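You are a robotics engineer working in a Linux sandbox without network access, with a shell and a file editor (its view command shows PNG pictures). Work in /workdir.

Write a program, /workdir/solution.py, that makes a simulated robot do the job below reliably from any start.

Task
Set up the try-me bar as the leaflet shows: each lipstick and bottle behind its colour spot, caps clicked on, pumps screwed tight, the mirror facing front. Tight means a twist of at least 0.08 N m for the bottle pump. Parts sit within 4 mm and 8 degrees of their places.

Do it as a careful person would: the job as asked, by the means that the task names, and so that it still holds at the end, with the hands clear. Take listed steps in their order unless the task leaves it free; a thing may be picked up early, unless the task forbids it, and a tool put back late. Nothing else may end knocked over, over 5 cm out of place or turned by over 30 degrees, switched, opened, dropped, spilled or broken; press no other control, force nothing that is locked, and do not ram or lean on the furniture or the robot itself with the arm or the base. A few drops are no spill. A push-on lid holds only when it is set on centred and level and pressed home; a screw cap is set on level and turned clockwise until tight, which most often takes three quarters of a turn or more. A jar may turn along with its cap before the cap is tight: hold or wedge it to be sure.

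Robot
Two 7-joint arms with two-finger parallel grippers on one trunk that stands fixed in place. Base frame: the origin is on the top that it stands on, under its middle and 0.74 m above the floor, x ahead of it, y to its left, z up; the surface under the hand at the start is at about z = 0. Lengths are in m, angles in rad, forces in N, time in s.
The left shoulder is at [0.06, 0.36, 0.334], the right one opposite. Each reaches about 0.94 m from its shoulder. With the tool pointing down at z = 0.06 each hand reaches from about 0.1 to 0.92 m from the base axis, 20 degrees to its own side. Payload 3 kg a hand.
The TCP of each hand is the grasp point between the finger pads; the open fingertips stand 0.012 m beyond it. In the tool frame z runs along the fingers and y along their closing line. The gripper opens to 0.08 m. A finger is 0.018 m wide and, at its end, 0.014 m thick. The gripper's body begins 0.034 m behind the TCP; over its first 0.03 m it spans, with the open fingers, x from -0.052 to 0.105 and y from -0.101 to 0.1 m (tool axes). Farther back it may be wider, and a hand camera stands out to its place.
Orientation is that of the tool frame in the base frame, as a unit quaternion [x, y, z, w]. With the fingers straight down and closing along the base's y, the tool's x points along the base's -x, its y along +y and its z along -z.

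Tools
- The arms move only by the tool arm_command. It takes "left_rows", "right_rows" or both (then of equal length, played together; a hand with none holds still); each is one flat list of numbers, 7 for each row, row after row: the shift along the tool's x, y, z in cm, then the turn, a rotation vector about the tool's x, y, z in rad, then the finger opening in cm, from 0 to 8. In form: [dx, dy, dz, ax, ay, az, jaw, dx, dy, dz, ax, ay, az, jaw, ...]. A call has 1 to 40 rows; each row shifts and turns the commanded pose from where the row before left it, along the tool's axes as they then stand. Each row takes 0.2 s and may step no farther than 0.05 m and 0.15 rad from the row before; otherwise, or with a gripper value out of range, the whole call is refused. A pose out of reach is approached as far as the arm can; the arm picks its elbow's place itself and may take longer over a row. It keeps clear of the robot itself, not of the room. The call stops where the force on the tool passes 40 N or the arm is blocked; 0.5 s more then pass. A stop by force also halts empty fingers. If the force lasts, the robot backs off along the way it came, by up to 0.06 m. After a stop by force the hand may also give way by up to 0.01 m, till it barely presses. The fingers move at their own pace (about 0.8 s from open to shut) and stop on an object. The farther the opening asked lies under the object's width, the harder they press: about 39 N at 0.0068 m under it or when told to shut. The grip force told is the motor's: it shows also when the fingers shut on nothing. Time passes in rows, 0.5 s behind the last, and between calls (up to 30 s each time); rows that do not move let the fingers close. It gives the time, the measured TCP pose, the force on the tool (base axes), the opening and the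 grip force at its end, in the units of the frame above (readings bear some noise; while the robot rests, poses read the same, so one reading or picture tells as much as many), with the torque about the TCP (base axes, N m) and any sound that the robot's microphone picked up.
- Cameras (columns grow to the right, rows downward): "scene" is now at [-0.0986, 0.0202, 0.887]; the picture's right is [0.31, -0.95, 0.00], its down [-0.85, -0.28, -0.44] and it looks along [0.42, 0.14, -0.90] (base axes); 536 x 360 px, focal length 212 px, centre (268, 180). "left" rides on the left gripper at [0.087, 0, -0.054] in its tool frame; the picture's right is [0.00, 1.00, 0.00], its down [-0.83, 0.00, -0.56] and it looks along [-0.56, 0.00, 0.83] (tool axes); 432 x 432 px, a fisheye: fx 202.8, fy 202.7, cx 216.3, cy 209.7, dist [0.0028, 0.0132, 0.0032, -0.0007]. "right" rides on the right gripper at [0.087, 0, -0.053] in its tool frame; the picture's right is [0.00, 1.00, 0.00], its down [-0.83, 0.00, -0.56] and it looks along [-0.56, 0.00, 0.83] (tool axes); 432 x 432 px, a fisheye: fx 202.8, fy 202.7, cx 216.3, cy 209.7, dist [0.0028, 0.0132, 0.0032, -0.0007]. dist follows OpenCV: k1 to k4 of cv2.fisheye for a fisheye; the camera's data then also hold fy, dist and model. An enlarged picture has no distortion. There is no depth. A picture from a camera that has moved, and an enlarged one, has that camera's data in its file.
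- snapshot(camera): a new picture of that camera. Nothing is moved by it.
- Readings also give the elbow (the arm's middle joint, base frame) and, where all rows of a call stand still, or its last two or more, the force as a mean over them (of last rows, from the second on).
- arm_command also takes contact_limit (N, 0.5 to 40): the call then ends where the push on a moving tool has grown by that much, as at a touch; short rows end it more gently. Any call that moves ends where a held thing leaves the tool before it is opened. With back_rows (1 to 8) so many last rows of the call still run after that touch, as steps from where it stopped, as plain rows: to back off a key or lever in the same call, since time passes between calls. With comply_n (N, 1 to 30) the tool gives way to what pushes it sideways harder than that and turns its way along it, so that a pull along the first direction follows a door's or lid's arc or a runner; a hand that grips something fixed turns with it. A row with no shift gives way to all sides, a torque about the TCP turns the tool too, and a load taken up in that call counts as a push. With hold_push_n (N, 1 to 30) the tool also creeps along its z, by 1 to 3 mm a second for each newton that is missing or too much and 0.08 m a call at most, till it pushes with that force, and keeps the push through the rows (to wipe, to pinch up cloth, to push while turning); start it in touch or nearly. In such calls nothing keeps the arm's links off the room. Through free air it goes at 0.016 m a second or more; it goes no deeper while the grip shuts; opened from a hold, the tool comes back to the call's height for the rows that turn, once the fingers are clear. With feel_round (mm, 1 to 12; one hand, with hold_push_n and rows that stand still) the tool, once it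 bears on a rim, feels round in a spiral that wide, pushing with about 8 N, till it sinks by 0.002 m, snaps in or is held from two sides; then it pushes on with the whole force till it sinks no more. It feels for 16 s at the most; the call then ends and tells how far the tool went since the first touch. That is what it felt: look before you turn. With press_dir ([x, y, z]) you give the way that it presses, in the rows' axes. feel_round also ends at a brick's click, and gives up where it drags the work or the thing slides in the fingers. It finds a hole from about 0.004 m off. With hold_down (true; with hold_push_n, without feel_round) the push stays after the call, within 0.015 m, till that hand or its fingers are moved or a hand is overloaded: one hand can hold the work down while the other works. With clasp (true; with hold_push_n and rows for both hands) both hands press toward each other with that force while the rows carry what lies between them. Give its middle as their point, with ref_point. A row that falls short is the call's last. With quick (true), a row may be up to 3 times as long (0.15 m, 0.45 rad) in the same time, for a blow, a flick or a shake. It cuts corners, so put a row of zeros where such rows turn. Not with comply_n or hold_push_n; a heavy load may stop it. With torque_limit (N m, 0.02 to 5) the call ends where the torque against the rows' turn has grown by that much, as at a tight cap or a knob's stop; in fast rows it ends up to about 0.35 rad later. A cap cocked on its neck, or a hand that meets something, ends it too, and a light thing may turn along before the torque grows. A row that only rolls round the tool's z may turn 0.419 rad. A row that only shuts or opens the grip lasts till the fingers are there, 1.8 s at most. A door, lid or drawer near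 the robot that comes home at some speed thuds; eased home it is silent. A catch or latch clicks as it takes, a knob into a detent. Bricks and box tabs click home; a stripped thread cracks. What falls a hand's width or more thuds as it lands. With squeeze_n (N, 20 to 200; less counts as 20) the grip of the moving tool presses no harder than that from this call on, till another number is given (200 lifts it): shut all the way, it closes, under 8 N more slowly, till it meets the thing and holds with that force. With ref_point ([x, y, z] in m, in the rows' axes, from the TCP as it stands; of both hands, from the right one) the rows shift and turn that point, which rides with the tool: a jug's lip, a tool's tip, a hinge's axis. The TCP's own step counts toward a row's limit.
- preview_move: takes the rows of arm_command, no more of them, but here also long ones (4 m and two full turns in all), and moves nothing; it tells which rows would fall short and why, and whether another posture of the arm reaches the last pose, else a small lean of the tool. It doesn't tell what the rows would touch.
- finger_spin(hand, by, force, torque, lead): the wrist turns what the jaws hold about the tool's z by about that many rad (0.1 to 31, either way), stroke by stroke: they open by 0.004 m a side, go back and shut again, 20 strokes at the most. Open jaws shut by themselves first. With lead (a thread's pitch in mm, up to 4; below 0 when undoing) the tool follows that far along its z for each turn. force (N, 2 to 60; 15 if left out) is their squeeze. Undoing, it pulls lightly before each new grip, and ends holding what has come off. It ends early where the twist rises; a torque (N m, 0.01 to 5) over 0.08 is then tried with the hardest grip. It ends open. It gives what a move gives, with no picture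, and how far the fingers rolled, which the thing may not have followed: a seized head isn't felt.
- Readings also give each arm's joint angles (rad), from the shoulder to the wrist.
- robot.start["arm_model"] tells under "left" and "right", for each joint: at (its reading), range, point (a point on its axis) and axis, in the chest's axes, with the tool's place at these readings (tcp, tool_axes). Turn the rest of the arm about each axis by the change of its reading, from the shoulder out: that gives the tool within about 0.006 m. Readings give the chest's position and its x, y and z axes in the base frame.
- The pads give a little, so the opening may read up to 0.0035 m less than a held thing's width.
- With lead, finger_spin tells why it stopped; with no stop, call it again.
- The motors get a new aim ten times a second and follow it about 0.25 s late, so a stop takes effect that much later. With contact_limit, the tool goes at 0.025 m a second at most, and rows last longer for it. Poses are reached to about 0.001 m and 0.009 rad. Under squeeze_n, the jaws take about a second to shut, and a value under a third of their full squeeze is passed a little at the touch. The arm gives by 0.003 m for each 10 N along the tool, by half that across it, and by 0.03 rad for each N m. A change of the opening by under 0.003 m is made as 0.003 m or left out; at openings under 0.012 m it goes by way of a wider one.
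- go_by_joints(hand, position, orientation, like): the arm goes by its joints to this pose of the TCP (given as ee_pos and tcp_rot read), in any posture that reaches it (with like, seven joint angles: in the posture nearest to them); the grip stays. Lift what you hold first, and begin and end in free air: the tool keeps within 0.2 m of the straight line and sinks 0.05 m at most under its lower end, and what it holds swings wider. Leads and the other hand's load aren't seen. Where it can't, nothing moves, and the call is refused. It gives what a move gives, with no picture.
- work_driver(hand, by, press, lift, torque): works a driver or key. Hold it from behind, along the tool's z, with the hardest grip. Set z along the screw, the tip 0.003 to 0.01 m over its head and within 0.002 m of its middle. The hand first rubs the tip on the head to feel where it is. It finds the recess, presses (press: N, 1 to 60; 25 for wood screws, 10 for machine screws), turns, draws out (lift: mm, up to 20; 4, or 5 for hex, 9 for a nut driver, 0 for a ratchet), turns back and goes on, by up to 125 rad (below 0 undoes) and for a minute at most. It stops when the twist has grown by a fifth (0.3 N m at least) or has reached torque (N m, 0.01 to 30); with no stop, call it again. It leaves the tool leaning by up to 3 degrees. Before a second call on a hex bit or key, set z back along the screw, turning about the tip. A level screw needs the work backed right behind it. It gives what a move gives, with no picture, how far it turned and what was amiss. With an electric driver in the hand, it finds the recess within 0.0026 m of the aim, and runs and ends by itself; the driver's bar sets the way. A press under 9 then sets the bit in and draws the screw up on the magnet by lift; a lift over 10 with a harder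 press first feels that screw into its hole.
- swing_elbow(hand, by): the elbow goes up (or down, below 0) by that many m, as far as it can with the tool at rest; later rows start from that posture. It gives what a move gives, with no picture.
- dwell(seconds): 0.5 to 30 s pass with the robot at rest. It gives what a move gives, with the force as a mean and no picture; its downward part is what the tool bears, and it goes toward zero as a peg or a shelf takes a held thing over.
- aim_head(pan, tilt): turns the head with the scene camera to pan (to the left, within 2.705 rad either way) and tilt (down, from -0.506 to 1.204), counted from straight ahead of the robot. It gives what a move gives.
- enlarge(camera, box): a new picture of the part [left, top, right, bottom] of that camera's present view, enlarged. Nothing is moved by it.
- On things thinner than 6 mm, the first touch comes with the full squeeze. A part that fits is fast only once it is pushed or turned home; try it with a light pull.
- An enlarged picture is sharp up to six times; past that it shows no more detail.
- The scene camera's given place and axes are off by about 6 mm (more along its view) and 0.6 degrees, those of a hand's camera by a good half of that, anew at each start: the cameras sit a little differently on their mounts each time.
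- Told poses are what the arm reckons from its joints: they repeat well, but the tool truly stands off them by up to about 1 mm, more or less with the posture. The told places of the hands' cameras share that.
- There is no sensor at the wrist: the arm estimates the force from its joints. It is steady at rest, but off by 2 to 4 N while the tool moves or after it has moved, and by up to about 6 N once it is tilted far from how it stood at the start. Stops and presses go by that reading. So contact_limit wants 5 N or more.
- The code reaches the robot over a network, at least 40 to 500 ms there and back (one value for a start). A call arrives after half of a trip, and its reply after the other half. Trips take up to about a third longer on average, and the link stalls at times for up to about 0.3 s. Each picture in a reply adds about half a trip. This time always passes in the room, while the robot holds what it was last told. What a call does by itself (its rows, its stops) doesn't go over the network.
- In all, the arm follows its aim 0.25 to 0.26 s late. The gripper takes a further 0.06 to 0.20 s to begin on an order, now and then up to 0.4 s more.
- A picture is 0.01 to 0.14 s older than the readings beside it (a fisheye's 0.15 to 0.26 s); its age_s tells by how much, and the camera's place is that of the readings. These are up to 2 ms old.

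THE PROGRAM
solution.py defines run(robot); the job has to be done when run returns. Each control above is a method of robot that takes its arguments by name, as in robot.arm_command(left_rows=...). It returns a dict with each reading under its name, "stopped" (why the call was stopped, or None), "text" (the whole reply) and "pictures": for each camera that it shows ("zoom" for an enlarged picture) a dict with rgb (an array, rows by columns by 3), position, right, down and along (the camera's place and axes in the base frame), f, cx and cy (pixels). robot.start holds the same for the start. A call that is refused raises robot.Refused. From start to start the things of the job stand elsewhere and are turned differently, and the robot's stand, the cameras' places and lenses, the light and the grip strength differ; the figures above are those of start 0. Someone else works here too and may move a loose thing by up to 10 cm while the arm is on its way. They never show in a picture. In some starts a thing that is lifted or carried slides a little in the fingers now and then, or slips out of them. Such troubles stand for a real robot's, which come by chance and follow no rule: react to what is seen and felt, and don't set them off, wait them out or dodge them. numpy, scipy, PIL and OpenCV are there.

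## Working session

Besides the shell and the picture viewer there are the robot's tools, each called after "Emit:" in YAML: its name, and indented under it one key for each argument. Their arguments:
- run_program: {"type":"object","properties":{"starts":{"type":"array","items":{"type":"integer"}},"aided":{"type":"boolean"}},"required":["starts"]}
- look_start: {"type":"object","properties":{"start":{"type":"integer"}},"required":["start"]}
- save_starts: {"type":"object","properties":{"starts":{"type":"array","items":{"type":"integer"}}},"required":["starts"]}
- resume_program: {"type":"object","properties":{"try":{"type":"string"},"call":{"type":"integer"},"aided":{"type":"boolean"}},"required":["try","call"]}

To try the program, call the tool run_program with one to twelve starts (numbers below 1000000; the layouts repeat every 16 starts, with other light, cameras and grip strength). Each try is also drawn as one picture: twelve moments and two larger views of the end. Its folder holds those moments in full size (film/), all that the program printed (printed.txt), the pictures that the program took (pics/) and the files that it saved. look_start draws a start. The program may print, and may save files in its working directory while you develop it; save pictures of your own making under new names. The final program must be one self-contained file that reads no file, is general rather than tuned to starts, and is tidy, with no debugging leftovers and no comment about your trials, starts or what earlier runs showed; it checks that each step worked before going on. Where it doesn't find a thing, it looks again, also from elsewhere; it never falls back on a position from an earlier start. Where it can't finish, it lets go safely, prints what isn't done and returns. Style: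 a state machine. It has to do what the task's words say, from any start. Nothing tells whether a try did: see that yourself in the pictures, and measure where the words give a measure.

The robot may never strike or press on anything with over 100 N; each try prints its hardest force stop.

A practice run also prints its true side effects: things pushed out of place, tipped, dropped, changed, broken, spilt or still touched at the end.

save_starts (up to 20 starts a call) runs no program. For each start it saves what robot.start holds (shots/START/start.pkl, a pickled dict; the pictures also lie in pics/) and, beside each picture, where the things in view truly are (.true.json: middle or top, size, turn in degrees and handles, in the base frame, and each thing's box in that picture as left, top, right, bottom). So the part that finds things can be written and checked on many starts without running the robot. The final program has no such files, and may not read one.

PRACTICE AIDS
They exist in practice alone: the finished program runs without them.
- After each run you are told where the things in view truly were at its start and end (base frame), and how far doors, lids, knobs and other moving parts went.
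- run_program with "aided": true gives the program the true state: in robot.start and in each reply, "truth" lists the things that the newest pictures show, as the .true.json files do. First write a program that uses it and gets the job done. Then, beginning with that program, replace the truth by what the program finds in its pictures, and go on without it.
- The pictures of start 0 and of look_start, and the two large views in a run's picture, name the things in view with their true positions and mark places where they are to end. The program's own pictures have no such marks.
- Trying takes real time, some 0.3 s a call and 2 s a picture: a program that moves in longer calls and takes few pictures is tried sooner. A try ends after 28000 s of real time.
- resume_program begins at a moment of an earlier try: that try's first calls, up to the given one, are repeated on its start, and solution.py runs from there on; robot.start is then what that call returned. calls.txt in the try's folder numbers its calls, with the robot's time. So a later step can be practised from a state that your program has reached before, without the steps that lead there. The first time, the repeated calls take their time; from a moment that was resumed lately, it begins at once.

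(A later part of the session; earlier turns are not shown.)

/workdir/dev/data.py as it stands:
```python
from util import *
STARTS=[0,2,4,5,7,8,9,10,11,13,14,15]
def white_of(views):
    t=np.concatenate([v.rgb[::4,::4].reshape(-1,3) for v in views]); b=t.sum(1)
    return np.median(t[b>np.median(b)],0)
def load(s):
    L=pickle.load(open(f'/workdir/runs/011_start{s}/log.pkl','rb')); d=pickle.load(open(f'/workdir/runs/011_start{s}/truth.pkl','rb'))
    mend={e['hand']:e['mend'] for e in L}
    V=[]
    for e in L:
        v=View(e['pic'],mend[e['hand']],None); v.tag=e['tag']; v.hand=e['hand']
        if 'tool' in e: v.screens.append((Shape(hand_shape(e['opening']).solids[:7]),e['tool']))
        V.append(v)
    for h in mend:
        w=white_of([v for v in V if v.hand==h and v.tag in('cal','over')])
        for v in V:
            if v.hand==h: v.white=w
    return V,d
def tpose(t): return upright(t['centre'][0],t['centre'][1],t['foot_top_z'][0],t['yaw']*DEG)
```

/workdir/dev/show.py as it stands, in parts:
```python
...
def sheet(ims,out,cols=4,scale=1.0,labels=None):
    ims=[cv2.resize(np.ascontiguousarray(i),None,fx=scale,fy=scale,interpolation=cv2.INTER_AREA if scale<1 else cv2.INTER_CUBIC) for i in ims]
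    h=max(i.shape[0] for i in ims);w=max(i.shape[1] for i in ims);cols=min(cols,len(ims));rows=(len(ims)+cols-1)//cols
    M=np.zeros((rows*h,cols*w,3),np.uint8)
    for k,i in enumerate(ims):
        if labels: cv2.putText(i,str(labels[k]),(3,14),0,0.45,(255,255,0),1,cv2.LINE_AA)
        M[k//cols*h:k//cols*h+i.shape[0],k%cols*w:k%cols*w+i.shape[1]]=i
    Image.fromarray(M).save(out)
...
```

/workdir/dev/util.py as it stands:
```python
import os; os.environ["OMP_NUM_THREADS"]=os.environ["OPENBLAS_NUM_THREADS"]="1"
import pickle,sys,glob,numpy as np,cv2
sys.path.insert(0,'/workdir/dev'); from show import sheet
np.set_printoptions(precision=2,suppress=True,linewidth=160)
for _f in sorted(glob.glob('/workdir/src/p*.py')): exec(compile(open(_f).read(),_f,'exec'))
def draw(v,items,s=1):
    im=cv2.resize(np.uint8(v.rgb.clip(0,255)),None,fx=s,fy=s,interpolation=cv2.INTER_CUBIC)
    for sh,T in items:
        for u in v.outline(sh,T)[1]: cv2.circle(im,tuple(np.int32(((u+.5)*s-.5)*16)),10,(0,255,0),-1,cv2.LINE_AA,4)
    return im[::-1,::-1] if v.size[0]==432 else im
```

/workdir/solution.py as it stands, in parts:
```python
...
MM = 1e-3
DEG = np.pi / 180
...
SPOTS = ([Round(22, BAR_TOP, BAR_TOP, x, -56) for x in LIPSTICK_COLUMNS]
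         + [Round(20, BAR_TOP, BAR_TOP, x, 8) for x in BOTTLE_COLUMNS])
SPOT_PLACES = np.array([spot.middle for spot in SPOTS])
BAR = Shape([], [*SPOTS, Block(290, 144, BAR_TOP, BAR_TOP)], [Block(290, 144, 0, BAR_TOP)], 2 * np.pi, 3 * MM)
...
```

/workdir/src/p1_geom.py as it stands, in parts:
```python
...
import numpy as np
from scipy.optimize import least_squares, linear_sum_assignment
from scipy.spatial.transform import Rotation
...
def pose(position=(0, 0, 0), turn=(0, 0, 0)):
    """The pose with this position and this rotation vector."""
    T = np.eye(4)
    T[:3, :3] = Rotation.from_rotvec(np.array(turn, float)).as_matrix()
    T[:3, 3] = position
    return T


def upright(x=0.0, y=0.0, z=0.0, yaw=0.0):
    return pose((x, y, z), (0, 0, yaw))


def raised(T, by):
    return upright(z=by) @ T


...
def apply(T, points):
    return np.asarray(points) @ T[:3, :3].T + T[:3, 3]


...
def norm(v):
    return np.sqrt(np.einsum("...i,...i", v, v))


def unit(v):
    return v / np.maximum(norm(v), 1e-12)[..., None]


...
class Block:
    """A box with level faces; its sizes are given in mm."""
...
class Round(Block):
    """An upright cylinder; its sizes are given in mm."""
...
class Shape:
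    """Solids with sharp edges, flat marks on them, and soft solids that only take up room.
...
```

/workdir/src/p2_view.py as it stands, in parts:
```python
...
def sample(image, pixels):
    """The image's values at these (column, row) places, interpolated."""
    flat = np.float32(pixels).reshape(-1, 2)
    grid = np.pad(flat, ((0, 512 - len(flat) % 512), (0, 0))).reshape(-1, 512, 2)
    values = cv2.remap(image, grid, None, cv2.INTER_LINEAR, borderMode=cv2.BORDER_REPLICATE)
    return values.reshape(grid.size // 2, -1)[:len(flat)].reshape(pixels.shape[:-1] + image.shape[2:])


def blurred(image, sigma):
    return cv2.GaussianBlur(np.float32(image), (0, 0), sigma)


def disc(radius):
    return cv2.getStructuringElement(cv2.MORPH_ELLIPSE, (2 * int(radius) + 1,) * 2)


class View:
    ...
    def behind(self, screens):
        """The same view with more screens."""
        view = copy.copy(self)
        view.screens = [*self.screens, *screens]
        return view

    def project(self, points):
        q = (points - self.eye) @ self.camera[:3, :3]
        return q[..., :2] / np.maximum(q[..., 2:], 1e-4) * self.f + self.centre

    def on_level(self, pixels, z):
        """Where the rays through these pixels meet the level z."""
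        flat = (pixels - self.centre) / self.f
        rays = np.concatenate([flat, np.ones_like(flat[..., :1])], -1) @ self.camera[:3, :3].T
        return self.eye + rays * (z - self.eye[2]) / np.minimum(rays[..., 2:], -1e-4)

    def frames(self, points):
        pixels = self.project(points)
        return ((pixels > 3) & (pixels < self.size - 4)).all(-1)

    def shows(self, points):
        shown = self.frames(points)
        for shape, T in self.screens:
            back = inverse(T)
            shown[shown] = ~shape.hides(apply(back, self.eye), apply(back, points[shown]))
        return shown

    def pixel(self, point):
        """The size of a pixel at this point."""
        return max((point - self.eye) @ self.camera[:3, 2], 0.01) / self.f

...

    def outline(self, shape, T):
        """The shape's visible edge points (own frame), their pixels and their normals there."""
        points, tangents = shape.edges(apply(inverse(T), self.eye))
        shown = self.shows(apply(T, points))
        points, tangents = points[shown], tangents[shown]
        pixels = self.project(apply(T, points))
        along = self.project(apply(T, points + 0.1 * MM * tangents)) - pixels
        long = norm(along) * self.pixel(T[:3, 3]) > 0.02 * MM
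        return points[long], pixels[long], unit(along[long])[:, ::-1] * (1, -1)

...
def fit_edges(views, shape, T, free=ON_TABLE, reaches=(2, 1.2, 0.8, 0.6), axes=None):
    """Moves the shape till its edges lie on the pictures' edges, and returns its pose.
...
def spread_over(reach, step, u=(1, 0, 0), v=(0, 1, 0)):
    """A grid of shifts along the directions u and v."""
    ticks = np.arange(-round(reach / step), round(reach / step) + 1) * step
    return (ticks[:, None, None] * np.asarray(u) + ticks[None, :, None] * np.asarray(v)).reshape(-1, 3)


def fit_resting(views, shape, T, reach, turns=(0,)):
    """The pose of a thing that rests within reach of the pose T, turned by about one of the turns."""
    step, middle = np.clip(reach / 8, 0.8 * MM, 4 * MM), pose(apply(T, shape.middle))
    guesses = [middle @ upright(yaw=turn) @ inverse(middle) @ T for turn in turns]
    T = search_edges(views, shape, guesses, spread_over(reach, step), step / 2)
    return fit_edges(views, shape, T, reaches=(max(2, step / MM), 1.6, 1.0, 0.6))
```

```bash
cd /workdir && cat > dev/c5.py <<'E'
import sys,time; sys.path.insert(0,'dev')
from data import *
for s in eval(sys.argv[1]):
    V,d=load(s)
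    print('start',s)
    for kind in BOTTLES[:1]+LIPSTICKS[:3]:
        t=[t for t in d['truth'] if kind.name.split()[0] in t['name'] and t['name'].endswith(kind.name.split()[-1])][0]
        T=tpose(t); o=kind.name[:5]
        for i,v in enumerate(V):
            if v.tag in('tile','hand','cal') and v.shows(apply(T,kind.shape.corners)).all():
                Q=fit_resting([v],kind.shape,T,.005)
                o+=f' {i}{v.hand[0]}({(Q-T)[0,3]*1000:.1f},{(Q-T)[1,3]*1000:.1f})'
        print(o)
E
python3 dev/c5.py "[0,5,9,15]"; cat runs/011_start5/printed.txt; python3 - <<'E'
import pickle,numpy as np
for s in (0,5,9,15):
    L=pickle.load(open(f'/workdir/runs/011_start{s}/log.pkl','rb'))
    from scipy.spatial.transform import Rotation as R
    print(s,[(h,np.round(m[:3,3]*1000,1),np.round(R.from_matrix(m[:3,:3]).as_rotvec()*57.3,2)) for h,m in {e['hand']:e['mend'] for e in L}.items()])
E
```

```text
start 0
buff  1l(-3.0,2.2) 9l(-0.2,1.0) 11r(0.0,1.0) 12r(1.4,-1.2) 19r(0.7,2.0) 20r(0.6,3.7)
ruby  1l(1.6,3.8) 2l(1.1,4.6) 7l(-1.5,-0.1) 8l(0.5,-1.1) 9l(0.5,0.3) 10l(-0.7,-4.7) 11r(-0.3,1.4) 27s(-0.8,1.7)
coral 1l(-1.2,0.9) 2l(-1.4,0.3) 5l(-1.9,1.4) 6l(-1.8,0.0) 8l(-1.6,-0.1) 9l(0.7,-1.1) 10l(-0.9,-6.0) 11r(-0.2,0.0) 15r(-0.3,0.3) 26s(-1.2,1.1)
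petal 1l(-0.9,2.1) 2l(-0.7,2.6) 7l(-1.7,-0.3) 8l(-1.9,0.3) 9l(-0.2,0.4) 10l(-0.7,-3.5) 11r(-0.3,0.9) 15r(-0.8,2.1) 27s(-1.2,1.7)
start 5
buff  5l(-0.1,1.6) 16r(0.7,0.5) 17r(0.1,0.3) 18r(-0.2,0.4) 19r(0.0,0.7) 20r(0.1,1.4) 25s(-0.3,1.0)
ruby  1l(-0.8,2.4) 2l(0.0,4.0) 5l(-1.0,2.5) 7l(-1.3,1.1) 8l(-2.2,1.6) 9l(-0.6,-0.1) 10l(-1.6,-3.4) 11r(0.1,2.0) 12r(0.8,0.9) 15r(-0.6,2.3) 26s(-0.5,2.4) 27s(-0.3,2.5)
coral 9l(-0.4,0.7) 24s(-1.5,2.8)
petal 1l(-0.2,2.6) 2l(-0.2,2.7) 3l(-1.6,2.3) 4l(-1.2,1.5) 5l(-1.6,2.2) 9l(-0.3,0.8) 10l(-1.3,-3.3) 11r(0.3,0.9) 12r(0.4,1.6) 14r(0.0,1.0) 15r(-0.4,0.8) 26s(-1.2,2.0)
start 9
buff  5l(-1.6,-1.6) 17r(-0.3,-1.0) 18r(-0.7,-0.8) 19r(-0.3,-0.3) 20r(-0.4,-0.5) 25s(-1.3,-1.6)
ruby  1l(0.8,0.7) 2l(1.2,2.0) 7l(-0.8,-1.0) 9l(0.1,-0.3) 10l(-0.5,-1.4) 12r(1.0,1.1) 14r(0.9,1.4) 26s(0.8,-0.2) 29s(0.3,-0.3)
coral 5l(-2.7,-0.1) 6l(-0.5,-0.3) 14r(-1.4,0.7) 23s(-1.2,-0.0)
petal 2l(-0.7,1.1) 5l(-0.5,-0.6) 6l(-0.6,-1.0) 8l(-0.3,0.2) 14r(-1.3,0.8) 15r(-0.9,0.9) 26s(-0.4,-0.3) 27s(-0.7,-0.3)
start 15
buff  1l(-0.2,-0.6) 11r(1.3,3.8) 12r(2.0,1.1) 17r(2.6,2.9) 18r(2.1,2.5) 19r(1.6,1.5) 20r(1.9,2.2) 28s(-0.9,0.9)
ruby  1l(2.2,2.3) 7l(1.6,-0.5) 8l(1.4,0.8) 9l(1.2,1.2) 10l(0.3,-0.2) 15r(-0.5,7.4) 27s(2.6,1.5)
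coral 5l(0.3,1.0) 6l(0.8,0.7) 15r(-0.8,2.9) 23s(1.3,1.1)
petal 1l(0.8,-0.4) 2l(0.4,-1.3) 5l(1.4,0.1) 6l(2.7,-0.7) 8l(1.9,0.1) 9l(0.8,-2.5) 10l(-0.7,-2.3) 11r(0.2,2.1) 15r(0.2,1.6) 26s(1.7,0.3)
[323.71  64.56] -95.16
[324.64  63.64] -95.26
0 [('scene', array([ 3.7,  0.4, -5.2]), array([ 0.21,  0.35, -0.3 ])), ('left', array([-4.1, -2. , -1.6]), array([-0.57,  0.33, -0.04])), ('right', array([ 0.1,  5.1, 13.6]), array([-0.32, -0.14, -0.72]))]
5 [('scene', array([0.7, 2.2, 1.4]), array([0.12, 0.26, 0.29])), ('left', array([ 1.6,  1.3, -2.3]), array([-0.27, -0.2 ,  0.25])), ('right', array([-1.3,  0.5, -4.3]), array([ 0.01, -0.33,  0.11]))]
9 [('scene', array([ 2. ,  3.7, -7.2]), array([-0.18,  0.24,  0.18])), ('left', array([-2.3,  0.5, -6.4]), array([-0.01,  0.27,  0.47])), ('right', array([0.1, 2.9, 0.5]), array([ 0.22, -0.07, -0.1 ]))]
15 [('scene', array([ 0.3,  0. , -3.8]), array([ 0.2 ,  0.27, -0.14])), ('left', array([2.8, 1.7, 9.8]), array([ 0.02, -0.28,  0.06])), ('right', array([ 0.8, -0.1, -2. ]), array([-0.29, -0.75,  0.04]))]
```

```bash
cd /workdir && cat > dev/c6.py <<'E'
import sys,time; sys.path.insert(0,'dev')
from data import *
SP=[Shape([],[s],[Block(290,144,0,32)],step=2*MM) for s in SPOTS]
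for s in eval(sys.argv[1]):
    V,d=load(s); tb=tpose([t for t in d['truth'] if t['name']=='try-me bar'][0])
    for hand in('left','right'):
        sights=[]
        for v in V:
            if v.hand==hand and v.tag=='cal':
                T=fit_resting([v],BAR.shape,d['bar'],.006); T=fit_edges([v],BAR.shape,T,[1]*6,(3,2,1.2,.8))
                px=[];ks=[]
                for k,sh in enumerate(SP):
                    if v.shows(apply(T,SPOT_PLACES[k]+spread_over(.012,.012))).all():
                        Q=fit_edges([v],sh,T,(1,1,0,0,0,0)); px.append(v.project(apply(Q,SPOT_PLACES[k]))); ks.append(k)
                sights.append((v,np.array(px),ks,v.project(apply(T,SPOT_PLACES))))
        for mode in (0,1,2):
            def misses(x):
                spots=apply(d['bar']@upright(x[6],x[7],0,x[8]),SPOT_PLACES)
                f=[x[:3]/(6*MM),x[3:6]/(.6*DEG),x[6:9]/.05,x[9:]/(.05 if mode==2 else 1e-6)]
                for v,px,ks,allpx in sights:
                    v.camera=v.told@pose(x[:3],x[3:6])
                    p=(v.project(spots)-v.centre)*(1+x[9])+v.centre
                    f.append(((p[ks]-px) if mode else p-allpx).ravel()*v.pixel(spots.mean(0))/(.3*MM))
                return np.concatenate(f)
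            r=least_squares(misses,np.zeros(10),x_scale=MM,loss='soft_l1'); x=r.x
            b=d['bar']@upright(x[6],x[7],0,x[8])
            print(s,hand[0],mode,x[:3]*1000,x[3:6]/DEG,'bar err',(b-tb)[:2,3]*1000,'f%%%.2f'%(x[9]*100),'rms %.2f'%(np.sqrt(np.mean(r.fun[10:]**2))*.3),len(r.fun)-10)
E
python3 dev/c6.py "[0,5,9,15,7]"
```

```text
0 l 0 [-4.15 -2.06 -1.57] [-0.58  0.33 -0.05] bar err [-1.26  1.1 ] f%0.00 rms 0.30 60
0 l 1 [-3.75 -2.14 -0.71] [-0.49  0.26 -0.1 ] bar err [-1.27  1.04] f%0.00 rms 0.26 60
0 l 2 [-3.64 -2.43 -2.19] [-0.55  0.23 -0.08] bar err [-1.29  1.  ] f%0.65 rms 0.25 60
0 r 0 [-0.64  4.72 13.7 ] [-0.36  0.03 -0.66] bar err [-0.56  0.79] f%-0.00 rms 0.24 60
0 r 1 [-0.58  4.07 13.75] [-0.44  0.05 -0.7 ] bar err [-0.59  0.89] f%-0.00 rms 0.35 60
0 r 2 [-0.48  4.23 14.55] [-0.4   0.02 -0.7 ] bar err [-0.57  0.88] f%-0.36 rms 0.35 60
5 l 0 [ 1.48  1.63 -2.2 ] [-0.19 -0.17  0.22] bar err [-1.28  1.51] f%0.00 rms 0.16 60
5 l 1 [ 1.58  1.23 -1.8 ] [-0.19 -0.2   0.21] bar err [-1.29  1.49] f%0.00 rms 0.41 60
5 l 2 [ 1.6   1.2  -1.93] [-0.19 -0.2   0.21] bar err [-1.3   1.49] f%0.06 rms 0.41 60
5 r 0 [-1.3   0.48 -4.33] [ 0.01 -0.33  0.11] bar err [-0.36  0.64] f%0.00 rms 0.23 60
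5 r 1 [-1.62  0.24 -3.77] [ 0.03 -0.28  0.16] bar err [-0.42  0.76] f%-0.00 rms 0.35 60
5 r 2 [-1.62  0.24 -3.75] [ 0.03 -0.28  0.16] bar err [-0.42  0.76] f%-0.01 rms 0.35 60
9 l 0 [-2.1   0.69 -6.56] [-0.    0.28  0.37] bar err [-0.25 -0.99] f%-0.00 rms 0.22 60
9 l 1 [-1.09  0.46 -5.88] [0.02 0.09 0.32] bar err [-0.21 -1.02] f%-0.00 rms 0.57 60
9 l 2 [-1.38  0.7  -4.64] [0.07 0.15 0.32] bar err [-0.21 -1.  ] f%-0.54 rms 0.57 60
9 r 0 [0.08 2.85 0.48] [ 0.22 -0.08 -0.1 ] bar err [ 0.06 -0.6 ] f%0.00 rms 0.09 60
9 r 1 [0.08 2.08 0.29] [ 0.13 -0.06 -0.1 ] bar err [-0.13 -0.57] f%-0.00 rms 0.36 60
9 r 2 [0.28 2.27 1.22] [ 0.17 -0.11 -0.1 ] bar err [-0.1  -0.57] f%-0.40 rms 0.35 60
15 l 0 [2.26 1.8  9.84] [ 0.04 -0.18  0.12] bar err [1.15 0.7 ] f%0.00 rms 0.28 60
15 l 1 [ 2.32  1.38 10.34] [ 0.03 -0.22  0.15] bar err [1.14 0.65] f%0.00 rms 0.33 60
15 l 2 [ 2.35  1.33 10.05] [ 0.02 -0.23  0.15] bar err [1.13 0.64] f%0.14 rms 0.33 60
15 r 0 [ 0.77 -0.14 -1.99] [-0.29 -0.75  0.04] bar err [0.83 2.6 ] f%0.00 rms 0.29 60
15 r 1 [ 0.17 -1.09 -1.68] [-0.41 -0.58 -0.02] bar err [0.78 2.67] f%-0.00 rms 0.37 60
15 r 2 [ 0.3  -0.99 -0.56] [-0.38 -0.62 -0.02] bar err [0.81 2.66] f%-0.47 rms 0.38 60
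7 l 0 [-2.84 -0.97  0.87] [ 0.26  0.42 -0.49] bar err [-0.48 -0.33] f%-0.00 rms 0.16 60
7 l 1 [-2.1  -1.89  1.03] [ 0.14  0.25 -0.5 ] bar err [-0.58 -0.47] f%-0.00 rms 0.34 60
7 l 2 [-2.11 -1.88  1.08] [ 0.15  0.25 -0.5 ] bar err [-0.58 -0.47] f%-0.02 rms 0.34 60
7 r 0 [4.45 1.02 0.29] [-0.11 -0.58  0.35] bar err [-0.49 -0.68] f%0.00 rms 0.37 60
7 r 1 [ 3.7  -0.03  0.58] [-0.26 -0.39  0.32] bar err [-0.52 -0.6 ] f%-0.00 rms 0.49 60
7 r 2 [3.72 0.01 0.85] [-0.25 -0.4   0.32] bar err [-0.52 -0.61] f%-0.11 rms 0.49 60
```

```bash
cd /workdir && python3 - <<'E'
p='/workdir/src/p2_view.py'; s=open(p).read()
s=s.replace('''    def outline(self, shape, T):''','''    def strange(self):
        """Two masks: where the table should show past the screens, and where something else shows there."""
        pixels = np.dstack(np.meshgrid(*(np.arange(1.5, n, 4) for n in self.size)))
        table = cv2.resize(np.uint8(self.shows(self.on_level(pixels, 0))), self.size)
        table = cv2.erode(table, disc(7))
        detail = norm(blurred(self.tone, 1.0) - blurred(self.tone, 2.5))
        busy = np.uint8(blurred(detail, 2) > 0.012 + np.percentile(detail, 30))
        regions, _ = ndimage.label(cv2.morphologyEx(busy, cv2.MORPH_CLOSE, disc(5)) == 0)
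        enclosed = np.uint8((regions == 0) | (np.bincount(regions.ravel())[regions] < 2500))
        return np.float32(np.dstack([table, table * cv2.erode(enclosed, disc(2))]))

    def outline(self, shape, T):''')
open(p,'w').write(s)
p='/workdir/src/p1_geom.py'; s=open(p).read()
s=s.replace("from scipy.optimize","from scipy import ndimage\nfrom scipy.optimize")
open(p,'w').write(s)
E
cat > dev/c7.py <<'E'
import sys,time; sys.path.insert(0,'dev')
from data import *
CELL=5*MM
TABLE=np.dstack(np.meshgrid(np.arange(.06,.68,CELL),np.arange(-.56,.62,CELL),0))
def limb(a,b,d):
    w=np.array(b)-a; ax=np.cross((0,0,1),unit(w))
    return Shape([Round(d,-d*.4,norm(w)/MM+d*.4)]),pose(a,unit(ax)*np.arccos(unit(w)[2]))
def known(d,skip=()):
    K=[]
    for t in d['truth']:
        n=t['name']; T=tpose(t)
        if n=='try-me bar': K.append((BAR.shape,T))
        elif n=='try-me bar leaflet': K.append((LEAFLET.shape,T@upright(y=-.096)@LEAFLET.stance))
        elif 'tester lip' in n: K.append((LIPSTICK_SHAPE,T))
        elif 'tester bot' in n: K.append((BOTTLE_SHAPE,T))
        elif n=='bottle pump': K.append((PUMP.shape,raised(T,.048)))
        elif n=='pump holder': K.append((HOLDER.shape,T))
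        elif n=='mirror rest': K+= [(REST.shape,T),(MIRROR.shape,T@MIRROR.stance)]
    return K
def job(s):
    V,d=load(s); K=known(d); t0=time.time()
    arms=[l for g in(1,-1) for l in (limb((.06,.36*g,0),(.06,.36*g,.334),200),limb((.06,.36*g,.334),(.02,.36*g,.655),230),limb((.02,.36*g,.655),(.4,.42*g,.6),220))]
    hs=np.arange(.012,.13,.015)
    P=TABLE[:,:,None]+np.outer(hs,(0,0,1)); out=[]
    votes=np.zeros(P.shape[:-1]+(2,))
    for tag in('tile','hand'):
        for v in V:
            if v.tag==tag:
                v=v.behind(K+(arms if tag=='tile' else [arms[0],arms[3]])); k=v.frames(P); votes[k]+=sample(v.strange(),v.project(P[k]))
        occ=votes[...,1]/(votes[...,0]+.15)
        H=(np.cumprod(occ>.75,-1)*hs).max(-1)
        im=cv2.applyColorMap(np.uint8(H/.13*255),cv2.COLORMAP_VIRIDIS)[...,::-1]
        im=cv2.resize(im,None,fx=4,fy=4,interpolation=0)
        for t in d['truth']:
            c=apply(tpose(t),np.array([[1,1,0],[1,-1,0],[-1,-1,0],[-1,1,0]])*t['size']/2)
            cv2.polylines(im,[np.int32((c[:,:2]-TABLE[0,0,:2])/CELL*4+2)],True,(255,80,80))
        out.append(im.transpose(1,0,2)[::-1,::-1])
    print(s,time.time()-t0)
    return out
from multiprocessing import Pool
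cv2.setNumThreads(1)
with Pool(2) as p: sheet(sum(p.map(job,eval(sys.argv[1])),[]),'v/a.png',2,.9)
E
python3 dev/c7.py "[0,7,10,13]"
```

```text
0 1.2457950115203857
13 1.1863839626312256
7 1.240427017211914
10 1.247605562210083
```

View /workdir/v/a.png

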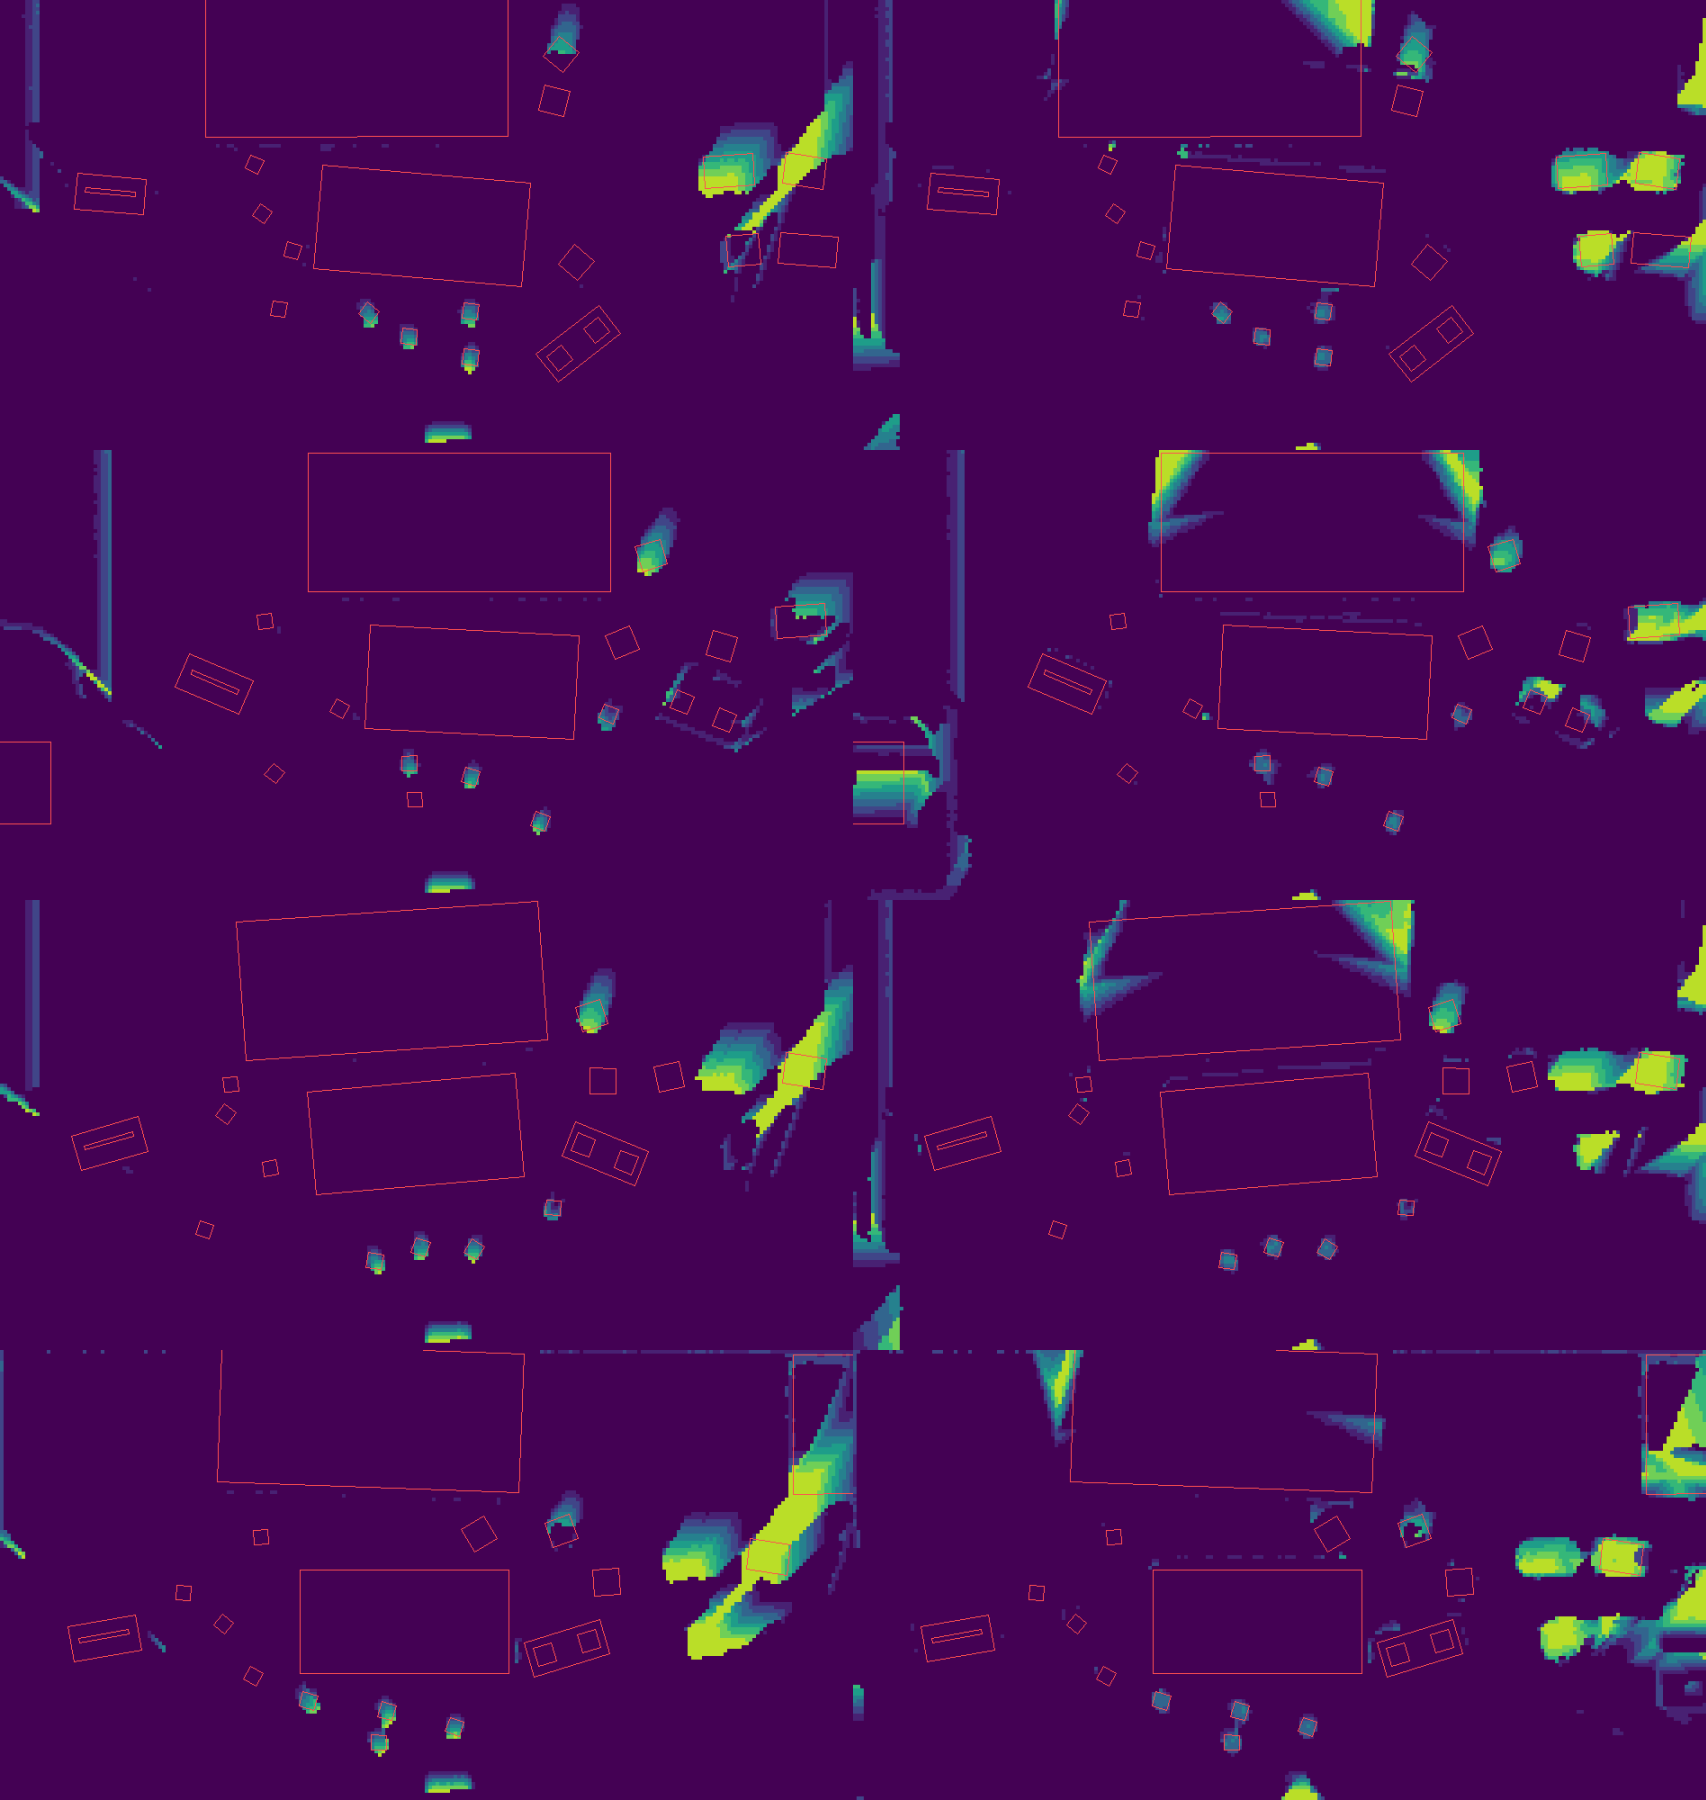

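```bash
cd /workdir && cat > dev/c8.py <<'E'
import sys,time; sys.path.insert(0,'dev')
from data import *
exec(open('dev/c7.py').read().split('def job')[0])
V,d=load(7); K=known(d)
print([t for t in d['truth'] if 'pump' in t['name']])
sheet([draw(V[i],K,1.4) for i in (25,16,20)],'v/a.png',3,.9)
E
python3 dev/c8.py
```

```text
[{'name': 'bottle pump', 'centre': [0.332, -0.325, 0.052], 'size': [0.026, 0.026, 0.088], 'yaw': -112.0, 'tilt': 0, 'foot_top_z': [0.008, 0.096]}, {'name': 'bottle pump', 'centre': [0.307, -0.384, 0.052], 'size': [0.026, 0.026, 0.088], 'yaw': -112.0, 'tilt': 0, 'foot_top_z': [0.008, 0.096]}]
```

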